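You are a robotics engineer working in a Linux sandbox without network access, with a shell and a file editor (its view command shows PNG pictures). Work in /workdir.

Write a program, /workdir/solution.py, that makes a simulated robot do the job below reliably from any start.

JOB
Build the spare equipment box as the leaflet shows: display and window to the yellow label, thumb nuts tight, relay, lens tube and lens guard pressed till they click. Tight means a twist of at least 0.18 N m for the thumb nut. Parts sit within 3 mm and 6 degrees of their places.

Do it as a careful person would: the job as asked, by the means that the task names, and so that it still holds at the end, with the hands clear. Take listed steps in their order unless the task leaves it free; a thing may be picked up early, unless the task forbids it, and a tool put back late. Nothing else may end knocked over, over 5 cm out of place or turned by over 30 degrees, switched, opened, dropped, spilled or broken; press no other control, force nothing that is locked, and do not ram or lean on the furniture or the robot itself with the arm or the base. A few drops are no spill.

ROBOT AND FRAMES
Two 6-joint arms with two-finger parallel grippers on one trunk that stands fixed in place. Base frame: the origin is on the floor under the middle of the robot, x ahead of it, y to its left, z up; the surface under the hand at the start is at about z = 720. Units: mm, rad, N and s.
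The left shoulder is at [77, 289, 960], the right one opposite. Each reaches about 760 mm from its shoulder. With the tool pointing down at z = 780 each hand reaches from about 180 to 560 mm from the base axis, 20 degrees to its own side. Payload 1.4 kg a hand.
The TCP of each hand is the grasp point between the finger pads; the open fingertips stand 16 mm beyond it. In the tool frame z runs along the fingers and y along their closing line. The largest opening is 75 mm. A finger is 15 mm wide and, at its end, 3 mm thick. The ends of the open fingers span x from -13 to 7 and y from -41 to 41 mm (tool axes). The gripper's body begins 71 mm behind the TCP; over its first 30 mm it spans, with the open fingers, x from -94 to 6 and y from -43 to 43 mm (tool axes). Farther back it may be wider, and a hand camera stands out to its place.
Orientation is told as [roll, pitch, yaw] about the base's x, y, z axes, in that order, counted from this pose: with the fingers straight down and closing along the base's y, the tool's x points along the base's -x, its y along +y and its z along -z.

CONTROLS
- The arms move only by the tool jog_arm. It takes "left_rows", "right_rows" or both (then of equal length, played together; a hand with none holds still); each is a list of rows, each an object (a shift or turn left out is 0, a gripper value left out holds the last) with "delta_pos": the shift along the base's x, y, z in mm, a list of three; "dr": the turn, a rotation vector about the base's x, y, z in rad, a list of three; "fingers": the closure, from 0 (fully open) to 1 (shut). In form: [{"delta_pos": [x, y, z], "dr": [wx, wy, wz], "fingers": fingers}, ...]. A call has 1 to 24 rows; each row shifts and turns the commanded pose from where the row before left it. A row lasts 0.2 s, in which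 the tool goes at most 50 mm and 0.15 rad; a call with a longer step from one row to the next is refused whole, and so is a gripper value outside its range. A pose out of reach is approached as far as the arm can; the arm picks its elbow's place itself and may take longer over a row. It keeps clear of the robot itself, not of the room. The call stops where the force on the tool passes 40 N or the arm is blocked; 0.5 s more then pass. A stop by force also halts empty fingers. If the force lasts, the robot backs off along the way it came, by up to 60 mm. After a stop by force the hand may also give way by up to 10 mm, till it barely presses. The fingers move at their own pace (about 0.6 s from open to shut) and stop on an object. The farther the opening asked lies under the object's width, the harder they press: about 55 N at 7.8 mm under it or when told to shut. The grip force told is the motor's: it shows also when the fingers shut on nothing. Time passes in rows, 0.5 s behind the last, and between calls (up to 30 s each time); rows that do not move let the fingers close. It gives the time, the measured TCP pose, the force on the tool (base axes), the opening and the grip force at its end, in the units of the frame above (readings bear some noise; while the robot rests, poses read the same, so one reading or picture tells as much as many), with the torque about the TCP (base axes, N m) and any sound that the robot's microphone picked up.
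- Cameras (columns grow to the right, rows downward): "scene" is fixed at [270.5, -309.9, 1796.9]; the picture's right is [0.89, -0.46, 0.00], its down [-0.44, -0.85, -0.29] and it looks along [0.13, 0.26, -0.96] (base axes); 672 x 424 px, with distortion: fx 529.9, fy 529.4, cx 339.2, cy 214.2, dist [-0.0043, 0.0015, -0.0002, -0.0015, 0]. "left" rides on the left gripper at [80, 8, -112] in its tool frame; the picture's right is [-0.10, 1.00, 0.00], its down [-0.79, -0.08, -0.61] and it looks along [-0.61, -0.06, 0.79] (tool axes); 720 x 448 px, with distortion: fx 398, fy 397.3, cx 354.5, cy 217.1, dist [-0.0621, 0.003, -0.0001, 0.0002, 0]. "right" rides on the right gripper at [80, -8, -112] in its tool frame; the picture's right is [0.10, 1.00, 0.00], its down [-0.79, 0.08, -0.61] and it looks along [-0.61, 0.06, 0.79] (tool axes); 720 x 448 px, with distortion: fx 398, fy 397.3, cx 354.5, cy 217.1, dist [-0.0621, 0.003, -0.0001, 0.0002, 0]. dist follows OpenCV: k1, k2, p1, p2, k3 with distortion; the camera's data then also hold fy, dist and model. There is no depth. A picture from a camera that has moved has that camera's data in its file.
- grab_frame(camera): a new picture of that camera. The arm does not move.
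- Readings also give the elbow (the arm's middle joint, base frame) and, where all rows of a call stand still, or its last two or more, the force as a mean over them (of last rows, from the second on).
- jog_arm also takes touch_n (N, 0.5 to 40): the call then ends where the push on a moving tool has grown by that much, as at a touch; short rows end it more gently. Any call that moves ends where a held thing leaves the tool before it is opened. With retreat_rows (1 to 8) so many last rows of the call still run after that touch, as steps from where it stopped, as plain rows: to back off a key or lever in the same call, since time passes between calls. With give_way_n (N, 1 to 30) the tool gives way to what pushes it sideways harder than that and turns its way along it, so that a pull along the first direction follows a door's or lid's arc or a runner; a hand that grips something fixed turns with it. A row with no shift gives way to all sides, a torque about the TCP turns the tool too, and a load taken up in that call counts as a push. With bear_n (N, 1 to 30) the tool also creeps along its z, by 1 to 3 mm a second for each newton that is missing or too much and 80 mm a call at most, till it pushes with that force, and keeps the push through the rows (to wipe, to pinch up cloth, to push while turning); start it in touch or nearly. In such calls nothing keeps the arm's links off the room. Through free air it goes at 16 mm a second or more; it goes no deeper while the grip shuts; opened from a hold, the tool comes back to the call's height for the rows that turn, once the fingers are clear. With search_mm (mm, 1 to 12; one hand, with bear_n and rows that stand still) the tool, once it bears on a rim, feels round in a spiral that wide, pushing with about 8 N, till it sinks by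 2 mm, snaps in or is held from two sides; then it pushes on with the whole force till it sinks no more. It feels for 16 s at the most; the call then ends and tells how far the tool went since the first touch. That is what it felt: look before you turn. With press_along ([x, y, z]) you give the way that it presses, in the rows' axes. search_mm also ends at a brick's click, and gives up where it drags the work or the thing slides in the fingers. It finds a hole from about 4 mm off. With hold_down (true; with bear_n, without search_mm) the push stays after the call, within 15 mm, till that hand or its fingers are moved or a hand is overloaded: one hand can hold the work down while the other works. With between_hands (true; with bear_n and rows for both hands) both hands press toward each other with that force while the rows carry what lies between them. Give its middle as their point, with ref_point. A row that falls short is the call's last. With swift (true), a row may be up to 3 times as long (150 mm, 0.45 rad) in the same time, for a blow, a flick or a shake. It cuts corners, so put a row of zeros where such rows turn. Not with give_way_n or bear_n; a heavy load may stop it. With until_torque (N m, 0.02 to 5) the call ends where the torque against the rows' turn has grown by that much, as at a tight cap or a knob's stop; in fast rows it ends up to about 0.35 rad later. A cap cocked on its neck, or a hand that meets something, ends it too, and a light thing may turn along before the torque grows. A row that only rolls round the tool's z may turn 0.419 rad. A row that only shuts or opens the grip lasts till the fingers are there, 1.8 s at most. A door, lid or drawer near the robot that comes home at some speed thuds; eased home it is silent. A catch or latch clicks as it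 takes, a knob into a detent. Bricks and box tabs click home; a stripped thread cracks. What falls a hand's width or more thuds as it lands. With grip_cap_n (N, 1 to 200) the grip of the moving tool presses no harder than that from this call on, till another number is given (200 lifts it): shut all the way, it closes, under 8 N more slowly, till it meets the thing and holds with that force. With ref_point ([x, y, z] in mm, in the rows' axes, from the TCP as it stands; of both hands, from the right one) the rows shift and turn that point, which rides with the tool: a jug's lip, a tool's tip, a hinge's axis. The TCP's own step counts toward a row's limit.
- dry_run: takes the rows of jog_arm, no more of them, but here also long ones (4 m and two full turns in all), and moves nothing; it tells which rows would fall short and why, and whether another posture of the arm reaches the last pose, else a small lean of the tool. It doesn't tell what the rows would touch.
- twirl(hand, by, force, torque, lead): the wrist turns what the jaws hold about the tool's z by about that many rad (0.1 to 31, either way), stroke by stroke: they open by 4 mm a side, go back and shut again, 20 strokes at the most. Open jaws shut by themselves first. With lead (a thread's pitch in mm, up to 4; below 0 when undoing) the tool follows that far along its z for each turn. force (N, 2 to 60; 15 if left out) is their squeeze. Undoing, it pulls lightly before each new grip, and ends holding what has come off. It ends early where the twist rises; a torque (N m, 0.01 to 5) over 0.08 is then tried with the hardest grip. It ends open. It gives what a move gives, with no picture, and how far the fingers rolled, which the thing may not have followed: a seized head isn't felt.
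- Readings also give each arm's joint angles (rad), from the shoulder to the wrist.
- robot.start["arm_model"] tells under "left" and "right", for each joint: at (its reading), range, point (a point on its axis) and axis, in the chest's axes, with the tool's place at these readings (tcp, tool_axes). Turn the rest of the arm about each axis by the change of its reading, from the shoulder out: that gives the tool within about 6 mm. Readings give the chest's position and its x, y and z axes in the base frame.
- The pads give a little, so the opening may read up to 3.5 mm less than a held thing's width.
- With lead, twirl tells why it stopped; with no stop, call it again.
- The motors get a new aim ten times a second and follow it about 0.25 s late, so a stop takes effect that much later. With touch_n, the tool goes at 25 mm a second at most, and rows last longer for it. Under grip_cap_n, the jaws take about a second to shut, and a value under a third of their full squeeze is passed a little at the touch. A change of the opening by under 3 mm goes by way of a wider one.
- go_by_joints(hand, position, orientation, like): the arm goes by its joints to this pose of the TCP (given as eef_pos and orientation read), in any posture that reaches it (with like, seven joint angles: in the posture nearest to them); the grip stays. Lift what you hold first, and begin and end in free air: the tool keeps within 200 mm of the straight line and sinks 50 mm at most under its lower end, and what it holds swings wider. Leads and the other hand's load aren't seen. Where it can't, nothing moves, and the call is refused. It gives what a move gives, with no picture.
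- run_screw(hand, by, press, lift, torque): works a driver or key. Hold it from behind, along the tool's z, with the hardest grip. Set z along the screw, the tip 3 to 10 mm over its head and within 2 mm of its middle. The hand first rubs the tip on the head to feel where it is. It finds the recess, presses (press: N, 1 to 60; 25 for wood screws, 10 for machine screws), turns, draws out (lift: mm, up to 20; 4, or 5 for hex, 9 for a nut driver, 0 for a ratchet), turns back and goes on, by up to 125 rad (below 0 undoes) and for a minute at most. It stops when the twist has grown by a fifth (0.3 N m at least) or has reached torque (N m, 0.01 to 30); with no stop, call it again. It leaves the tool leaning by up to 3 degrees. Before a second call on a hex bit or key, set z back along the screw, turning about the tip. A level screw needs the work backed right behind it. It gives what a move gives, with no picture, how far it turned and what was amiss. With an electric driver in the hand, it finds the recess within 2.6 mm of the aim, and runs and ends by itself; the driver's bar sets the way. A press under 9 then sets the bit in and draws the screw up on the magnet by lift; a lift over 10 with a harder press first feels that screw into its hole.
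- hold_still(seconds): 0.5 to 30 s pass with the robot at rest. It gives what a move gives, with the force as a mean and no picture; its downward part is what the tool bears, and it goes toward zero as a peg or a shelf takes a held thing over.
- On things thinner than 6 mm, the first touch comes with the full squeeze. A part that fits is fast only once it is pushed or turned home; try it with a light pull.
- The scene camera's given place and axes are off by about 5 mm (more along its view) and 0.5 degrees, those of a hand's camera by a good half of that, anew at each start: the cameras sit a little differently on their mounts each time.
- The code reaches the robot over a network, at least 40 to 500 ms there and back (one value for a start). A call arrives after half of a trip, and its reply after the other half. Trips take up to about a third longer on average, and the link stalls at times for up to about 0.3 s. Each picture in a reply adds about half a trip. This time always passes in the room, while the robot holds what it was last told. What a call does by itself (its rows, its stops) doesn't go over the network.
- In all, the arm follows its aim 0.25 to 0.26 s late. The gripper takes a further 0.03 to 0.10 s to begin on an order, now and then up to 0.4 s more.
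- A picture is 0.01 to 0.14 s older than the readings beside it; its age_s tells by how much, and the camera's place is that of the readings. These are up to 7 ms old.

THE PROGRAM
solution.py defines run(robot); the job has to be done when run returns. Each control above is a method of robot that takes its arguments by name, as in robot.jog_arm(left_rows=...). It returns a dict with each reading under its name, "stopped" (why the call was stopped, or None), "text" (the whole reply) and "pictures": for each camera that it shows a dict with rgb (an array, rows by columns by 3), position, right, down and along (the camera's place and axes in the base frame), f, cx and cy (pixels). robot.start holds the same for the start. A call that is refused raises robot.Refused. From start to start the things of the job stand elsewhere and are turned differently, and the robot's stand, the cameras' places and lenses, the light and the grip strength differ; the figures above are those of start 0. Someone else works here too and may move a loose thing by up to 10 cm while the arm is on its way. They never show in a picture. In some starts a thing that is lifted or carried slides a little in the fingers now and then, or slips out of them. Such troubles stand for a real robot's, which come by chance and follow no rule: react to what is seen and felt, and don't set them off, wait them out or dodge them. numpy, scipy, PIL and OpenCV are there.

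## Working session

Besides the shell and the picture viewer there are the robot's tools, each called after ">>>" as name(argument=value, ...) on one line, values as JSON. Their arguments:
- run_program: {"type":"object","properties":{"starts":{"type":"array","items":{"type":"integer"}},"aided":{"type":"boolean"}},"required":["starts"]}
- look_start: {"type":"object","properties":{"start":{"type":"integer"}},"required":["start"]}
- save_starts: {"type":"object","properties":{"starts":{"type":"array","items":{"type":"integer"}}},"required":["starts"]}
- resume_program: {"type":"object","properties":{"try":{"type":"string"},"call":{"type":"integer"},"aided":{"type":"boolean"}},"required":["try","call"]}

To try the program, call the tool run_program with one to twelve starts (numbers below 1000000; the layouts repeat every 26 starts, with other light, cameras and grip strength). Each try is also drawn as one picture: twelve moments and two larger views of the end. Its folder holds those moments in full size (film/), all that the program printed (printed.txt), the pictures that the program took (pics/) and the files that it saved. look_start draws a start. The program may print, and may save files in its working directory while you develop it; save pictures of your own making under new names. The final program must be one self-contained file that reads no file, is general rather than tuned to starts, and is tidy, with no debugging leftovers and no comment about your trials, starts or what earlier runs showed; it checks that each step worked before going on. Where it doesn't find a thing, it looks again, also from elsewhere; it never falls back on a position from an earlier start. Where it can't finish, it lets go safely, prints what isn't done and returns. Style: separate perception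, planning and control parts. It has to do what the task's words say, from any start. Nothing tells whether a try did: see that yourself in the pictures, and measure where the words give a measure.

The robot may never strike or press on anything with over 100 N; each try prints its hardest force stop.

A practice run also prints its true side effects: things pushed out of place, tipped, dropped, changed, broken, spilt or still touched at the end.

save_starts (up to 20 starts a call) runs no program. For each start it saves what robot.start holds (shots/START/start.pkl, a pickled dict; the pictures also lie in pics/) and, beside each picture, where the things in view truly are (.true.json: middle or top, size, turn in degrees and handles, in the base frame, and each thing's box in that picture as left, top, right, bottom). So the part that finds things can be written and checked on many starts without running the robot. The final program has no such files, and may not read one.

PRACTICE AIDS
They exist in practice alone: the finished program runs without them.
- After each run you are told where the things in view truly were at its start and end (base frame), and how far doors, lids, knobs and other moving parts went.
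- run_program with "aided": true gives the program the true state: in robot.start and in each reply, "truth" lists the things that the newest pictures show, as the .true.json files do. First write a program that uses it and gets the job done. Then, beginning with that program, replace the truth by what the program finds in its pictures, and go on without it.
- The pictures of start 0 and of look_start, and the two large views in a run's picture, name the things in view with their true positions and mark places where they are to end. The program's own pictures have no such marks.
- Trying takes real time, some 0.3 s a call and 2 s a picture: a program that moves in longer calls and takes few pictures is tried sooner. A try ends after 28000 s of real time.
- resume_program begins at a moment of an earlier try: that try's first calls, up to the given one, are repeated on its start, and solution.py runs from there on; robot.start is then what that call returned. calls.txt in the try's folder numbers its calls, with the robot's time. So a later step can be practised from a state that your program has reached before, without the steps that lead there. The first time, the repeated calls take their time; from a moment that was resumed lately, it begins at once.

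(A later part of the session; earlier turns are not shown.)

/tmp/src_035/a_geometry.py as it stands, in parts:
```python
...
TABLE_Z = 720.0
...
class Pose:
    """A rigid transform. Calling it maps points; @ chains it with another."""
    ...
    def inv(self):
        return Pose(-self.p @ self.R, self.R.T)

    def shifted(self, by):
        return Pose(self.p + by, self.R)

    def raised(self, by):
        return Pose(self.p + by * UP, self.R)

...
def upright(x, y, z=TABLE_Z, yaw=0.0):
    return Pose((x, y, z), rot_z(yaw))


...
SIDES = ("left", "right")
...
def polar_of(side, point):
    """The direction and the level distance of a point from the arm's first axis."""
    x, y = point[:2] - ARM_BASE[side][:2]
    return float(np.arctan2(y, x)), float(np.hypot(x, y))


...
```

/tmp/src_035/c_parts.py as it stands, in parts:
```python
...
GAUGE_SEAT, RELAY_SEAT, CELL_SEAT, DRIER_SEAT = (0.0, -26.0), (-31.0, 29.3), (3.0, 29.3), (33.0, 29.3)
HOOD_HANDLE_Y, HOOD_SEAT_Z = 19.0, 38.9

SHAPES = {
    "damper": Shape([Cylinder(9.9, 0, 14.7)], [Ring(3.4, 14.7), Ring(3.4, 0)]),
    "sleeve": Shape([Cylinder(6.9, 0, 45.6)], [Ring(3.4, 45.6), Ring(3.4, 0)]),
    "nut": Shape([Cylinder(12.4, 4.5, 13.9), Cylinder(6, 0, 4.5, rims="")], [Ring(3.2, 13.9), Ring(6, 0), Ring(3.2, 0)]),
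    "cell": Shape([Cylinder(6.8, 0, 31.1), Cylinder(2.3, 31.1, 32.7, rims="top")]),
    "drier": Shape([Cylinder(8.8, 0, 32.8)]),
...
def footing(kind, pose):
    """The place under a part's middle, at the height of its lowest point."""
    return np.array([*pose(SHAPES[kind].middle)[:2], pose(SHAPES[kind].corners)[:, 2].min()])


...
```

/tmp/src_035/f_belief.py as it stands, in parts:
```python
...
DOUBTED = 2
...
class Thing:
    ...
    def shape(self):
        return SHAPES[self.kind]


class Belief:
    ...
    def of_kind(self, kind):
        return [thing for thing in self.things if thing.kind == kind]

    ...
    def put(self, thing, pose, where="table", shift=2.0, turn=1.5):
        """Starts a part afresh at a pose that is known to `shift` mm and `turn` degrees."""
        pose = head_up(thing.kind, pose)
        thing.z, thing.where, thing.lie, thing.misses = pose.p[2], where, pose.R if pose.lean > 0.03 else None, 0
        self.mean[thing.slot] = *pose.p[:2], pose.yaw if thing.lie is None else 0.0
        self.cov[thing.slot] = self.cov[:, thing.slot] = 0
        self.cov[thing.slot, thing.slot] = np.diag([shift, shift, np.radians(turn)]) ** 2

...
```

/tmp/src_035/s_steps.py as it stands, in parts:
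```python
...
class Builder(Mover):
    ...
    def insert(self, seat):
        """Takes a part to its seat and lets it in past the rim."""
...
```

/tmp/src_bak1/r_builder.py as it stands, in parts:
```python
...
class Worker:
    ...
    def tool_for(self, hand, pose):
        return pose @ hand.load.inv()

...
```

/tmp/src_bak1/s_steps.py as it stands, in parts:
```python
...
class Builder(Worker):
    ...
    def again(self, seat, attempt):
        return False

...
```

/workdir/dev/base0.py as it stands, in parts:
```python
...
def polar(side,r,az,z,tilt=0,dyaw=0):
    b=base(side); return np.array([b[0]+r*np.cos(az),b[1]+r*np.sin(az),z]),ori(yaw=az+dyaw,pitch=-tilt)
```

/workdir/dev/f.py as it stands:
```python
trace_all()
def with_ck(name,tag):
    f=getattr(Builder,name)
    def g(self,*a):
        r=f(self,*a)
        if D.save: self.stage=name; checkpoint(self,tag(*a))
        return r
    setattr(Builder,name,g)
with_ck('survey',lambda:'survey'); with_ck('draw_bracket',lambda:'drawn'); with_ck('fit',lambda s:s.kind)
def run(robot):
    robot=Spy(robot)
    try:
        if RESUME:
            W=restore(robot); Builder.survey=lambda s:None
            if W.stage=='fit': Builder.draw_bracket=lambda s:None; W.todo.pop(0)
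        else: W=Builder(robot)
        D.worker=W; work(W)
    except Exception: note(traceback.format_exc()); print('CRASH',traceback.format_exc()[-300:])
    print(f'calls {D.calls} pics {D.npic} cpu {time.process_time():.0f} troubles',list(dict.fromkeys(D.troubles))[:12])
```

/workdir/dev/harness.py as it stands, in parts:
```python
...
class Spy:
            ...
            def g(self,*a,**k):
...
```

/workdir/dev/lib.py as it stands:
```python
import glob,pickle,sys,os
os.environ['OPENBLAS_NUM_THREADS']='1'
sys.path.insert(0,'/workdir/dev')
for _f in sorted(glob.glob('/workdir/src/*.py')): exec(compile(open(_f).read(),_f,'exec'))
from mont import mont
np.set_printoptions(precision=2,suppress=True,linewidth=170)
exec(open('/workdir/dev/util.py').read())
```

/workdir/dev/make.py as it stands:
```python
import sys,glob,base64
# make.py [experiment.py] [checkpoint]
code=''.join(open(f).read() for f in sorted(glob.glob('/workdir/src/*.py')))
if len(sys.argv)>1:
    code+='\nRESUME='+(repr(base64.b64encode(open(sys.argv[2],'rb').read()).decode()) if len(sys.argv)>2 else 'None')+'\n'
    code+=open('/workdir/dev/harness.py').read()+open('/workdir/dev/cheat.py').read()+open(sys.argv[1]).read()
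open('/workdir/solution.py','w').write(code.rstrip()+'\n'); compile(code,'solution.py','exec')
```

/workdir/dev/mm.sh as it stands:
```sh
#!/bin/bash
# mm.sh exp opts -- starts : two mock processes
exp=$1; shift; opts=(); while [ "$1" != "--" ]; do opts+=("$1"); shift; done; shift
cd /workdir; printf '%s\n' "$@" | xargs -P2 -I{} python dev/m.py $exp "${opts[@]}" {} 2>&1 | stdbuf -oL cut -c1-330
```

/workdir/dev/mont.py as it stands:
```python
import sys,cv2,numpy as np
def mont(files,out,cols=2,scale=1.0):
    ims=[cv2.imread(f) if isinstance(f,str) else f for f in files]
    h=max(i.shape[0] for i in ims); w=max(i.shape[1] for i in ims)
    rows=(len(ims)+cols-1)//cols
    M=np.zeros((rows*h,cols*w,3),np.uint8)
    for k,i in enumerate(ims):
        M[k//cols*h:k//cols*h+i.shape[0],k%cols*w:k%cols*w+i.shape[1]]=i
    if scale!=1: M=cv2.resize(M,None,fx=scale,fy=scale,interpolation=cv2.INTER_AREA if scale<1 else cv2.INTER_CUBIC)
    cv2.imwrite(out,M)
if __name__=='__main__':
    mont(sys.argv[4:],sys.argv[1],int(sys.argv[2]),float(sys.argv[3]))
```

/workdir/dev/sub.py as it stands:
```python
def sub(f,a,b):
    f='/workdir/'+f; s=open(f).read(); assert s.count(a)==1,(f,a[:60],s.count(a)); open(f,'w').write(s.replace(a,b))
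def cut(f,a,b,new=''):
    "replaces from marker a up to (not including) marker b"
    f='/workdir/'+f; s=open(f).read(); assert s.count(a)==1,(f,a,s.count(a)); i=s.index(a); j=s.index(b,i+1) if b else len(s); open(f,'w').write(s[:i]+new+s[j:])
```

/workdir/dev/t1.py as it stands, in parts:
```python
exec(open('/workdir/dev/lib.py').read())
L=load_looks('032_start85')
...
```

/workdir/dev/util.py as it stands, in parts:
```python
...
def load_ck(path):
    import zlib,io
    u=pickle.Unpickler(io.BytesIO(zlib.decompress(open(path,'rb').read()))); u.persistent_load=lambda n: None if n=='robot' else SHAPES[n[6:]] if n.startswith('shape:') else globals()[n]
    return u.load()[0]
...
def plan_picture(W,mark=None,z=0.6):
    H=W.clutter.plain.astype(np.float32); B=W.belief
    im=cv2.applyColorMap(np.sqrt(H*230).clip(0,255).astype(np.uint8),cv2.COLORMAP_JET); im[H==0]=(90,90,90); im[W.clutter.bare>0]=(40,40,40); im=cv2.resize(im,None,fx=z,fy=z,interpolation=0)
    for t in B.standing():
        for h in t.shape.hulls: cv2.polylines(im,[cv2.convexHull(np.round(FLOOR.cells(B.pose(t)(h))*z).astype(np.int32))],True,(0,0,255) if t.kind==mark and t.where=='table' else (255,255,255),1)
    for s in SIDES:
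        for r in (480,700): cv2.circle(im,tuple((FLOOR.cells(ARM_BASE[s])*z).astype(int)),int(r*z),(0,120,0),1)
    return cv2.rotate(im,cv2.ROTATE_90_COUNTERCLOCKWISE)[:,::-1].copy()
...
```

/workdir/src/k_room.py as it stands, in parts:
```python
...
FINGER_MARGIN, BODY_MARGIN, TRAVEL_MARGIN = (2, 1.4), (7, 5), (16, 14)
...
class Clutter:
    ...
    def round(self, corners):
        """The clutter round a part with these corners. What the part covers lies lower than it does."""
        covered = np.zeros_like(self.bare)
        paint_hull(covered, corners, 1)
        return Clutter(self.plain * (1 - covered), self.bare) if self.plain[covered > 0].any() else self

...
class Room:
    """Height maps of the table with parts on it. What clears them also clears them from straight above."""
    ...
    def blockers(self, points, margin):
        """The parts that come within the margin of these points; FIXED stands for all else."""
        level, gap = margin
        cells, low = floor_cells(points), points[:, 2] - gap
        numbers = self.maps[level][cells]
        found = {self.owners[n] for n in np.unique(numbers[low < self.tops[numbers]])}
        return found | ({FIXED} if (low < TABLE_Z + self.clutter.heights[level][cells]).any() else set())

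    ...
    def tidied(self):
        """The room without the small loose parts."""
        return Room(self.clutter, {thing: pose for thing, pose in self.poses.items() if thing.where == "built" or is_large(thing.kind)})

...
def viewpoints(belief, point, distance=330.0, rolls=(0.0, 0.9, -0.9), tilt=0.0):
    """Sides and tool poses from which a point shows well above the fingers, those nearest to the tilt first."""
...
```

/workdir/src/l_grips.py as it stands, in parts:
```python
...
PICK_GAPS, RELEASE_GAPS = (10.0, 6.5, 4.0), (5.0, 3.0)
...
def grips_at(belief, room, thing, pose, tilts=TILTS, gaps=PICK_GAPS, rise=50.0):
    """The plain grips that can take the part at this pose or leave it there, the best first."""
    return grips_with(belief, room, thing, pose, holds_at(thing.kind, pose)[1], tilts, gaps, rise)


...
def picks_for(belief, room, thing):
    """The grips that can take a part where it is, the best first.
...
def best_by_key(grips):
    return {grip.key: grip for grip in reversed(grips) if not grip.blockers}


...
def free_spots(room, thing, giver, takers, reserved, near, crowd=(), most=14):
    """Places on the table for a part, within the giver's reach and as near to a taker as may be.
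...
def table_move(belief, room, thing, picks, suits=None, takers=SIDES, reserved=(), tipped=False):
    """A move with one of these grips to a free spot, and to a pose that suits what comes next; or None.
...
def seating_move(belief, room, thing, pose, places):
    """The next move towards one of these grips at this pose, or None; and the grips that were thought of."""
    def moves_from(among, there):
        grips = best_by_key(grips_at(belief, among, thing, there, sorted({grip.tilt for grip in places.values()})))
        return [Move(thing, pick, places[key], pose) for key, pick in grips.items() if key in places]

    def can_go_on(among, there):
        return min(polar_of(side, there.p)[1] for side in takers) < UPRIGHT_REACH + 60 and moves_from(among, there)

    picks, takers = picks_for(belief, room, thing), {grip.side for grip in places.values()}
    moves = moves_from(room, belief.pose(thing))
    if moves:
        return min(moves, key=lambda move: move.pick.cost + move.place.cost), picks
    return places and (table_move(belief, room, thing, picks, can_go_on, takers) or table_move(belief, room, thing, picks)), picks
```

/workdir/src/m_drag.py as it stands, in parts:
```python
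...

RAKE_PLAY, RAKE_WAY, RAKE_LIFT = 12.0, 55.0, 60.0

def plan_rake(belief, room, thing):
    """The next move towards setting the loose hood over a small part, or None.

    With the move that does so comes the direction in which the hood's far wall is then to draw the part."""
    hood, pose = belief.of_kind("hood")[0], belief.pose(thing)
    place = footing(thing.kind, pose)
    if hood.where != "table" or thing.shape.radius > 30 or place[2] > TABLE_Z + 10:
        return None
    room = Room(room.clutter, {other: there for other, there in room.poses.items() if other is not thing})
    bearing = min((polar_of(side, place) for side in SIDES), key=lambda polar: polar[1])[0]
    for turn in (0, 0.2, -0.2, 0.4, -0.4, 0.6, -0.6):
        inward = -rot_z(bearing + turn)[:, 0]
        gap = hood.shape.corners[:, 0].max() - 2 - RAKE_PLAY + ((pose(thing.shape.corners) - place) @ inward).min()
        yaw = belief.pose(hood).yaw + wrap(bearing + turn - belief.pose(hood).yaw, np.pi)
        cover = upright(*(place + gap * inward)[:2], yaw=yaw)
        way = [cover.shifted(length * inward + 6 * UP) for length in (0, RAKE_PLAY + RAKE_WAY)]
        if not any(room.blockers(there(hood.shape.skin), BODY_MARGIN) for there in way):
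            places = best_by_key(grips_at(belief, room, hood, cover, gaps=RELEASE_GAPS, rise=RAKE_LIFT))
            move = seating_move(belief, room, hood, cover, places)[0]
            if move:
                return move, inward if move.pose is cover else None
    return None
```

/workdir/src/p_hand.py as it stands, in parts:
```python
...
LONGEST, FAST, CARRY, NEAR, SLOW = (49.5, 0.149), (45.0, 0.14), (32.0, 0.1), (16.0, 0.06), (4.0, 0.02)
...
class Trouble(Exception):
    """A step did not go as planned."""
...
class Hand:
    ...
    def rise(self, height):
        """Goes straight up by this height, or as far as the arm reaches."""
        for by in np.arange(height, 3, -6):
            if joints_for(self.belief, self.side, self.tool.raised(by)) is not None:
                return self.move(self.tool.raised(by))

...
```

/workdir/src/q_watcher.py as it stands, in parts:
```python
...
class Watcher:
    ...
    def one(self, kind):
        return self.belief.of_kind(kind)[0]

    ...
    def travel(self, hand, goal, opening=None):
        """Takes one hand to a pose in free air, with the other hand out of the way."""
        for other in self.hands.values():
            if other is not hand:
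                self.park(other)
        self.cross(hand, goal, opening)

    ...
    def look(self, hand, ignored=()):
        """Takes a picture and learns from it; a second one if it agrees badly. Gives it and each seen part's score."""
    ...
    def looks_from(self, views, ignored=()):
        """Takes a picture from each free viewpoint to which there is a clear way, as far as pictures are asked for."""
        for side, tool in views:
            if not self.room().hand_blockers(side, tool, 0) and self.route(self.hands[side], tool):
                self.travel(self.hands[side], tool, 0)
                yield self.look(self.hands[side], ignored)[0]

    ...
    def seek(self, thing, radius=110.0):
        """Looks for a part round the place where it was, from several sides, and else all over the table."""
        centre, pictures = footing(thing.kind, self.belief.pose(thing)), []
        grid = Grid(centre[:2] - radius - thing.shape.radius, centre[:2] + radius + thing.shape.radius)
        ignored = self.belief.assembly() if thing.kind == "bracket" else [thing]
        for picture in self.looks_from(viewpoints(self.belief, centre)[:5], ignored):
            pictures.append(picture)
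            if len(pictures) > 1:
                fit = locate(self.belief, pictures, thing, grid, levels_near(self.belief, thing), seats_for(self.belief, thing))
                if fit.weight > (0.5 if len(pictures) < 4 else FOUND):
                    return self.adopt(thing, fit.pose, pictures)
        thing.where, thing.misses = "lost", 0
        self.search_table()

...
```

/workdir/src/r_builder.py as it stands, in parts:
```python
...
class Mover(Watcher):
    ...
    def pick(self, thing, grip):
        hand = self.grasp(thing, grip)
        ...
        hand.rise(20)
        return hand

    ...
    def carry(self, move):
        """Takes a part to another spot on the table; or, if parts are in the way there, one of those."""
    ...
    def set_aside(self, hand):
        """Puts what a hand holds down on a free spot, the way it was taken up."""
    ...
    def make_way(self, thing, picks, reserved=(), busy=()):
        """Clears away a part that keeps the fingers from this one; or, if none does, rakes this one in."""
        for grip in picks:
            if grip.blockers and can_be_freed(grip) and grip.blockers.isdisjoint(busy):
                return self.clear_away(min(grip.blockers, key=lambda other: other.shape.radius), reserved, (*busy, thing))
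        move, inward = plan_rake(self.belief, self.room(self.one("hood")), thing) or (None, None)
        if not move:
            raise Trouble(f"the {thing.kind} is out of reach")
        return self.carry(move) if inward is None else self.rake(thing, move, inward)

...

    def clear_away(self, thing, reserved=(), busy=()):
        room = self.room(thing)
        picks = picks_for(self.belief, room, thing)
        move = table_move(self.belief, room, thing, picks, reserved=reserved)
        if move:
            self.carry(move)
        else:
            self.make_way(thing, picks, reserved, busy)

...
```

View /tmp/a.png

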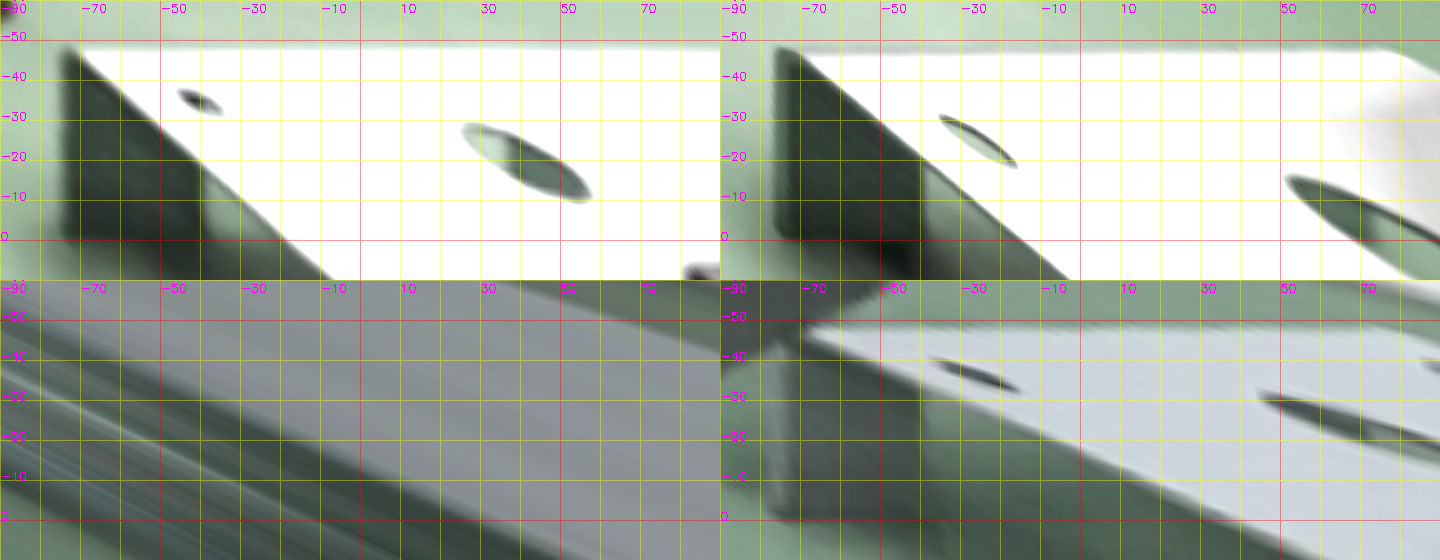

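```bash
cd /workdir; cat > /tmp/e.py <<'E'
import sys; sys.path.insert(0,'/workdir/dev')
from sub import sub,cut
s=open('src/m_drag.py').read(); i=s.index('RAKE_PLAY, RAKE_WAY')
open('src/m_drag.py','w').write(s[:i]+'''RAKE_PLAY, RAKE_WAY, RAKE_LIFT = 10.0, 45.0, 60.0


def rake_poses(room, thing, pose):
    """The poses at which the hood has a front leg behind a part at this pose, and room to be drawn back from there."""
    place = footing(thing.kind, pose)
    bearing = min((polar_of(side, place) for side in SIDES), key=lambda polar: polar[1])[0]
    for turn, (x, y) in itertools.product((0, 0.15, -0.15, 0.3, -0.3, 0.5, -0.5), HOOD_LEGS):
        frame = upright(*place[:2], yaw=bearing + turn + np.pi / 2)
        cover = frame @ Pose((-x, frame.inv()(pose(thing.shape.corners))[:, 1].min() - RAKE_PLAY - y, 0))
        if not any(room.blockers(cover(SHAPES["hood"].skin + (0, length, 6)), BODY_MARGIN) for length in (0, RAKE_PLAY + RAKE_WAY)):
            yield cover


def raking_move(belief, room, thing):
    """The next move towards setting the loose hood over a small part, or None; and whether that move gets it there."""
    hood, pose = belief.of_kind("hood")[0], belief.pose(thing)
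    room = Room(room.clutter, {other: there for other, there in room.poses.items() if other is not thing})
    if hood.where == "table" and thing.shape.radius < 30 and footing(thing.kind, pose)[2] < TABLE_Z + 10:
        for cover in rake_poses(room, thing, pose):
            places = best_by_key(grips_at(belief, room, hood, cover, gaps=RELEASE_GAPS, rise=RAKE_LIFT))
            move = places and seating_move(belief, room, hood, cover, places)[0]
            if move:
                return move, move.pose is cover
    return None, False


''')
sub('src/c_parts.py','''HOOD_HANDLE_Y, HOOD_SEAT_Z = 19.0, 38.9
''','''HOOD_HANDLE_Y, HOOD_SEAT_Z, HOOD_LEGS = 19.0, 38.9, [(-56.5, -53.5), (56.5, -53.5)]
''')
s=open('src/r_builder.py').read(); i=s.index('        move, inward = plan_rake'); j=s.index('    def clear_away')
open('src/r_builder.py','w').write(s[:i]+'''        move, covers = raking_move(self.belief, self.room(self.one("hood")), thing)
        if not move:
            raise Trouble(f"the {thing.kind} is out of reach")
        return self.rake(thing, move) if covers else self.carry(move)

    def rake(self, thing, move):
        """Lowers the hood over a far part, draws it back just above the table, and sets it aside again."""
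        hand = self.pick(move.thing, move.pick)
        self.travel(hand, hand.tool_for(move.pose.raised(RAKE_LIFT)))
        self.look(hand)
        self.belief.put(thing, self.belief.pose(thing).shifted(RAKE_WAY * move.pose.R[:, 1]))
        thing.misses = DOUBTED
        for length in (0, RAKE_PLAY + RAKE_WAY, RAKE_WAY):
            hand.move(hand.tool_for(move.pose @ Pose((0, length, 5))), SLOW)
        hand.rise(RAKE_LIFT)
        self.set_aside(hand)

'''+s[j:])
sub('src/q_watcher.py','''        for picture in self.looks_from(viewpoints(self.belief, centre)[:5], ignored):''','''        views = viewpoints(self.belief, centre) + viewpoints(self.belief, centre, 390.0, (0.45, -0.45, 0.0))
        for picture in self.looks_from(views[:5], ignored):''')
E
python /tmp/e.py; sed -n 36,57p dev/mock.py; dev/mm.sh dev/f.py -b -1 -- 139 165; grep -n "rake\|make_way\|hood\|seek\|search" /tmp/mock/139/log.txt | cut -c1-200 | head -14; cat > /tmp/b.py <<'E'
import sys,time; sys.path.insert(0,'/workdir/dev')
exec(open('/workdir/dev/lib.py').read())
for r in ('035_start139','034_start113'):
    W=load_ck(sorted(glob.glob(f'runs/{r}/ck/*.z'))[-1]); B=W.belief; B.barred={s:[] for s in SIDES}
    t=max((t for t in B.of_kind('sleeve') if t.where=='table'),key=lambda t:B.pose(t).p[0]); t0=time.time()
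    print([(c.p,np.degrees(c.yaw).round()) for c in rake_poses(W.room(t),t,B.pose(t))])
    for n in range(4):
        m,c=raking_move(B,W.room(W.one('hood')),t); print(m.pick.side,m.pick.hold.width,np.degrees(m.pick.tilt),m.pose.p,c,time.time()-t0)
        if c: break
        B.put(m.thing,m.pose)
    for p in ((745,165,720),(790,160,720),(700,0,720),(300,0,720)): p=np.array(p,float); print(len(viewpoints(B,p)),len(viewpoints(B,p,390,(.45,-.45,0))))
E
python /tmp/b.py
```

```text
    def goto(s,d,read):
        h=s.held[d]
        if h and h[0][0]=='bracket':
            a,b=s.true(d)(PINCH),s.true(d,read)(PINCH); ps=dragged(h[0][1],h[1],h[0][1]((*h[1],0))[:2]+(b-a)[:2],2)
            if ps: h[0][1]=ps[-1]
        elif h:
            f=s.floor(h[0]); p=s.true(d,read)@h[1]; seat,g=s.seat_under(h[0]); s.torque[d]=0
            if seat and seat.finish=='screw' and h[0][1].p[2]<g.p[2]+6.6:
                s.turned[id(h[0])]=t=min(s.turned.get(id(h[0]),0)-wrap(p.yaw-h[0][1].yaw),6*6.283+0.6); s.torque[d]=0.06+0.85*max(t-6*6.283,0)
                if t>1: read=read.shifted((*(g.p-p.p)[:2],f-p.p[2])); p=s.true(d,read)@h[1]
            if p.p[2]<f: read=read.raised(f-p.p[2]); p=s.true(d,read)@h[1]
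            h[0][1]=p
        s.read[d]=read; s.collide(d)
    def collide(s,d):
        T=s.true(d); pts=T(np.vstack([finger_points(s.open[d])[::2],body_points(d)[::3]])); h=s.held[d]
        for th in s.things:
            if (h and th is h[0]) or norm(th[1].p[:2]-T.p[:2])>260: continue
            if SHAPES[th[0]].distance(th[1].inv()(pts)).min()<-1.2: s.event(f'HIT {d} {th[0]}')
            if h and h[0][0]!='bracket' and not th[2] and th[0]!='bracket' and SHAPES[th[0]].distance(th[1].inv()(h[0][1](SHAPES[h[0][0]].skin))).min()<-1: s.event(f'LOAD {h[0][0]} HITS {th[0]}')
            if h and h[0][0]=='bracket' and SHAPES['bracket'].distance(h[0][1].inv()(th[1](SHAPES[th[0]].skin))).min()<-1: s.event(f'BRACKET HITS {th[0]}')
        if pts[:,2].min()<TABLE_Z-1: s.event(f'HIT {d} table')
    def event(s,e):
165 built 13 t 912 cpu 34 [(600, 'LOAD hood HITS sleeve'), (639, 'LOAD hood HITS sleeve'), (674, 'LOAD hood HITS sleeve'), (710, 'LOAD hood HITS sleeve'), (742, 'LOAD hood HITS sleeve'), (777, 'LOAD hood HITS sleeve'), (782, 'LOAD hood HITS sleeve'), (816, 'LOAD hood HITS sleeve')] Stopped: the sleeve can't be brought to its pla
139 built 13 t 913 cpu 38 [(601, 'LOAD hood HITS sleeve'), (606, 'LOAD hood HITS sleeve'), (636, 'LOAD hood HITS sleeve'), (641, 'LOAD hood HITS sleeve'), (675, 'LOAD hood HITS sleeve'), (708, 'LOAD hood HITS sleeve'), (746, 'LOAD hood HITS sleeve'), (780, 'LOAD hood HITS sleeve')] Stopped: the sleeve can't be brought to its pla
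5:[2 7s]  clear_away hood#15 [..]
6:[2 7s]   pick hood#15 G(right w44 t0 h13 o64 c0.5 at[ 359. -201.  789.] )
13:[7 16s]   put_down M(hood#15 G(right w44 t0 h13 o64 c0.5 at[ 359. -201.  789.] ) -> P([ 350. -380.  720.] y75) h-15)
76:[51 91s]   seek bracket#0 50
480:[293 552s]   pick hood#15 G(right w44 t0 h-15 o64 c0.5 at[ 333. -375.  789.] )
487:[298 560s]   put_down M(hood#15 G(right w44 t0 h-15 o64 c0.5 at[ 333. -375.  789.] ) -> P([338.  88. 720.] y129) h39)
495:[304 573s]   rake sleeve#14 M(hood#15 G(left w44 t56 h39 o64 c5.4 at[319.  71. 788.] ) -> P([735.1 118.7 720. ] y71) h-19)
496:[304 573s]    pick hood#15 G(left w44 t56 h39 o64 c5.4 at[319.  71. 788.] )
508:[313 599s]    EVENT LOAD hood HITS sleeve
510:[314 604s]    EVENT LOAD hood HITS sleeve
515:[317 612s]     put_down M(hood#15 G(left w44 t56 h39 o64 c5.4 at[319.  71. 788.] ) -> P([338. 112. 720.] y11) h-79)
522:[322 622s]   rake sleeve#14 M(hood#15 G(left w44 t56 h-79 o64 c4.6 at[333. 138. 788.] ) -> P([735.1 118.7 720. ] y71) h-19)
523:[322 622s]    pick hood#15 G(left w44 t56 h-79 o64 c4.6 at[333. 138. 788.] )
533:[329 635s]    EVENT LOAD hood HITS sleeve
[(array([735.59, 119.34, 720.  ]), np.float64(71.0)), (array([730.03, 127.78, 720.  ]), np.float64(62.0))]
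right 44 0.0 [338.  88. 720.] False 0.29567503929138184
left 44 56.0 [735.59 119.34 720.  ] True 0.4546835422515869
1 5
0 4
2 6
6 6
[(array([736.11, 119.25, 720.  ]), np.float64(71.0)), (array([730.55, 127.69, 720.  ]), np.float64(62.0))]
right 44 0.0 [ 350. -380.  720.] False 3.006434917449951
right 44 0.0 [ 350. -380.  720.] False 6.516831636428833
right 44 0.0 [ 350. -380.  720.] False 9.958945512771606
right 44 0.0 [ 350. -380.  720.] False 12.182329177856445
1 5
0 4
2 6
6 6
```

```bash
cd /workdir; cat > /tmp/b.py <<'E'
import sys,time; sys.path.insert(0,'/workdir/dev')
exec(open('/workdir/dev/lib.py').read())
for r in ('034_start113',):
    W=load_ck(sorted(glob.glob(f'runs/{r}/ck/*.z'))[-1]); B=W.belief; B.barred={s:[] for s in SIDES}
    t=max((t for t in B.of_kind('sleeve') if t.where=='table'),key=lambda t:B.pose(t).p[0]); t0=time.time(); hood=W.one('hood')
    room=W.room(hood); room = Room(room.clutter, {o: p for o, p in room.poses.items() if o is not t}); print(B.pose(hood).p,np.degrees(B.pose(hood).yaw))
    for c in rake_poses(room,t,B.pose(t)):
        pl=best_by_key(grips_at(B, room, hood, c, gaps=RELEASE_GAPS, rise=RAKE_LIFT)); print([(k[0],k[1].width,np.degrees(k[2]),k[3]) for k in pl])
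    picks=picks_for(B,room,hood)
    print([(g.key[0],g.key[1].width,round(np.degrees(g.tilt)),g.key[3],round(g.cost,1)) for g in sorted(best_by_key(picks).values(),key=lambda g:g.cost)])
    print(free_spots(room.tidied(),hood,'right',['left'],(),B.pose(hood).p))
    cv2.imwrite('/tmp/a.png',plan_picture(W,'sleeve'))
E
python /tmp/b.py
```

```text
[ 350.46 -379.82  720.  ] 74.31096558329716
[('left', 44, np.float64(52.0), 270), ('left', 44, np.float64(54.0), 270), ('left', 44, np.float64(56.0), 270)]
[('left', 44, np.float64(50.0), 270), ('left', 44, np.float64(52.0), 270), ('left', 44, np.float64(54.0), 270)]
[('right', 44, 0, 270, np.float64(0.5)), ('right', 14, 0, 180, np.float64(0.6)), ('right', 14, 0, 0, np.float64(0.6)), ('right', 44, 10, 270, np.float64(1.0)), ('right', 14, 10, 180, np.float64(1.4)), ('right', 14, 10, 0, np.float64(1.4)), ('right', 44, 20, 270, np.float64(1.6)), ('right', 14, 20, 180, np.float64(2.2)), ('right', 14, 20, 0, np.float64(2.2))]
[array([ 494., -104.]), array([ 494., -140.]), array([ 338., -284.]), array([ 494., -176.]), array([ 374., -272.]), array([ 410., -272.]), array([ 482., -212.]), array([ 338., -320.]), array([ 530., -164.]), array([ 458., -248.]), array([ 374., -308.]), array([ 518., -212.]), array([ 410., -308.]), array([ 446., -284.])]
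```

View /tmp/a.png

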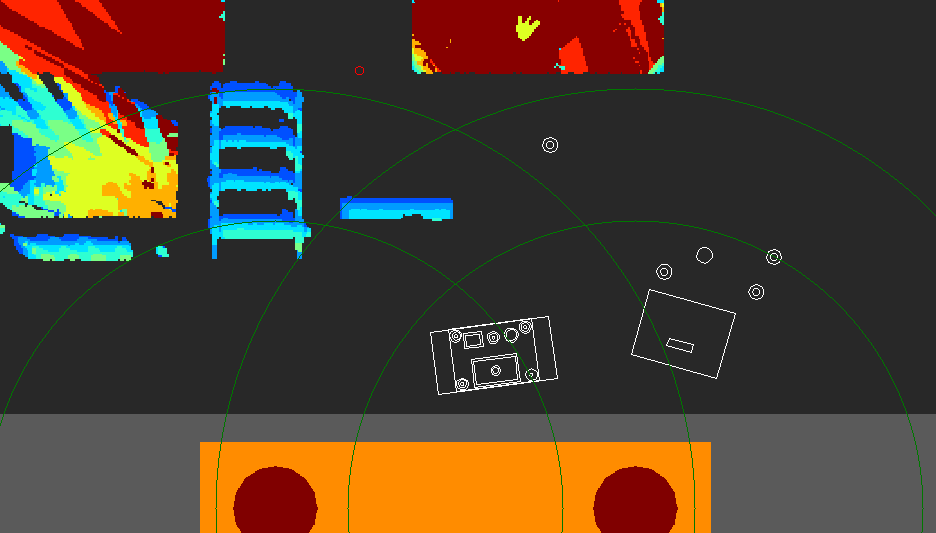

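```bash
cd /workdir; cat > /tmp/e.py <<'E'
import sys; sys.path.insert(0,'/workdir/dev')
from sub import sub,cut
sub('src/l_grips.py','''    return places and (table_move(belief, room, thing, picks, can_go_on, takers) or table_move(belief, room, thing, picks)), picks''',
'''    steps = (table_move(belief, room, thing, picks, suits, takers) for suits in (can_go_on, None) if places)
    return next(filter(None, steps), None), picks''')
sub('src/m_drag.py','''move = places and seating_move(''','''move = seating_move(''')
E
python /tmp/e.py; cat > /tmp/b.py <<'E'
import sys,time; sys.path.insert(0,'/workdir/dev')
exec(open('/workdir/dev/lib.py').read())
for r in ('035_start139','034_start113'):
    W=load_ck(sorted(glob.glob(f'runs/{r}/ck/*.z'))[-1]); B=W.belief; B.barred={s:[] for s in SIDES}
    t=max((t for t in B.of_kind('sleeve') if t.where=='table'),key=lambda t:B.pose(t).p[0]); t0=time.time()
    for n in range(5):
        m,c=raking_move(B,W.room(W.one('hood')),t); print(m.pick.side,m.pick.hold.width,np.degrees(m.pick.tilt),m.pose.p,c,time.time()-t0)
        if c: break
        B.put(m.thing,m.pose)
    B.put(t,B.pose(t).shifted(RAKE_WAY*m.pose.R[:,1])); g=picks_for(B,W.room(t),t)[0]; print(g.hold,np.degrees(g.tilt),g.cost)
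E
python /tmp/b.py
```

```text
right 44 0.0 [338.  88. 720.] False 0.19649052619934082
left 44 56.0 [735.59 119.34 720.  ] True 0.2927439212799072
Hold(width=14, floor=22, across=None, at=(0.0, 0.0), cost=0.0, ahead=0.0) 59.99999999999999 3.2610527859543237
right 44 0.0 [ 494. -104.  720.] False 1.792708158493042
left 14 35.0 [374. 160. 720.] False 2.076638698577881
left 44 56.0 [736.11 119.25 720.  ] True 2.1469790935516357
Hold(width=14, floor=22, across=None, at=(0.0, 0.0), cost=0.0, ahead=0.0) 59.99999999999999 3.3409560833099685
```

```bash
cd /workdir; sed -i 's/RAKE_PLAY, RAKE_WAY, RAKE_LIFT = 10.0, 45.0, 60.0/RAKE_PLAY, RAKE_WAY, RAKE_LIFT = 10.0, 48.0, 60.0/' src/m_drag.py; time dev/mm.sh dev/f.py -b -1 -- 164 180 157 158 162 167 168 170
```

```text
180 built 20 t 1478 cpu 21 []  calls 644 pics 281 cpu 21 troubles []
164 built 20 t 1475 cpu 21 []  calls 652 pics 287 cpu 21 troubles []
158 built 20 t 1461 cpu 21 []  calls 615 pics 257 cpu 21 troubles []
157 built 20 t 1474 cpu 22 []  calls 630 pics 269 cpu 22 troubles []
162 built 20 t 1551 cpu 22 []  calls 670 pics 289 cpu 21 troubles []
167 built 20 t 1586 cpu 22 []  calls 675 pics 289 cpu 22 troubles []
168 built 20 t 1539 cpu 21 []  calls 647 pics 275 cpu 21 troubles []
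170 built 20 t 1624 cpu 24 []  calls 698 pics 305 cpu 24 troubles []
real	1m32.171s
user	2m56.711s
sys	0m1.423s
```

```bash
cd /workdir; dev/mm.sh dev/f.py -b -1 -- 156 159 160 161 163 166 169 171 172 173 174 175 176 177 178 179 181 | cut -c1-150; python dev/make.py dev/f.py; rm -rf runs/03[678]_*/pics
```

```text
156 built 20 t 1466 cpu 22 []  calls 643 pics 281 cpu 22 troubles []
159 built 20 t 1518 cpu 23 []  calls 666 pics 293 cpu 22 troubles []
161 built 20 t 1565 cpu 27 []  calls 686 pics 299 cpu 27 troubles []
160 built 20 t 1521 cpu 28 []  calls 659 pics 283 cpu 28 troubles []
166 built 20 t 1550 cpu 25 []  calls 660 pics 283 cpu 25 troubles []
163 built 20 t 1532 cpu 37 []  calls 668 pics 289 cpu 37 troubles []
169 built 20 t 1558 cpu 30 []  calls 681 pics 299 cpu 30 troubles []
171 built 20 t 1617 cpu 34 []  calls 709 pics 309 cpu 34 troubles []
172 built 20 t 1421 cpu 34 []  calls 609 pics 259 cpu 34 troubles []
173 built 20 t 1497 cpu 32 []  calls 670 pics 299 cpu 32 troubles []
174 built 20 t 1583 cpu 35 []  calls 684 pics 293 cpu 35 troubles []
175 built 20 t 1579 cpu 29 []  calls 684 pics 295 cpu 29 troubles []
176 built 20 t 1521 cpu 26 []  calls 653 pics 275 cpu 26 troubles []
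177 built 20 t 1567 cpu 24 []  calls 671 pics 287 cpu 24 troubles []
178 built 20 t 1487 cpu 24 []  calls 643 pics 275 cpu 24 troubles []
179 built 20 t 1483 cpu 24 []  calls 628 pics 269 cpu 24 troubles []
181 built 20 t 1580 cpu 29 []  calls 690 pics 301 cpu 29 troubles []
```

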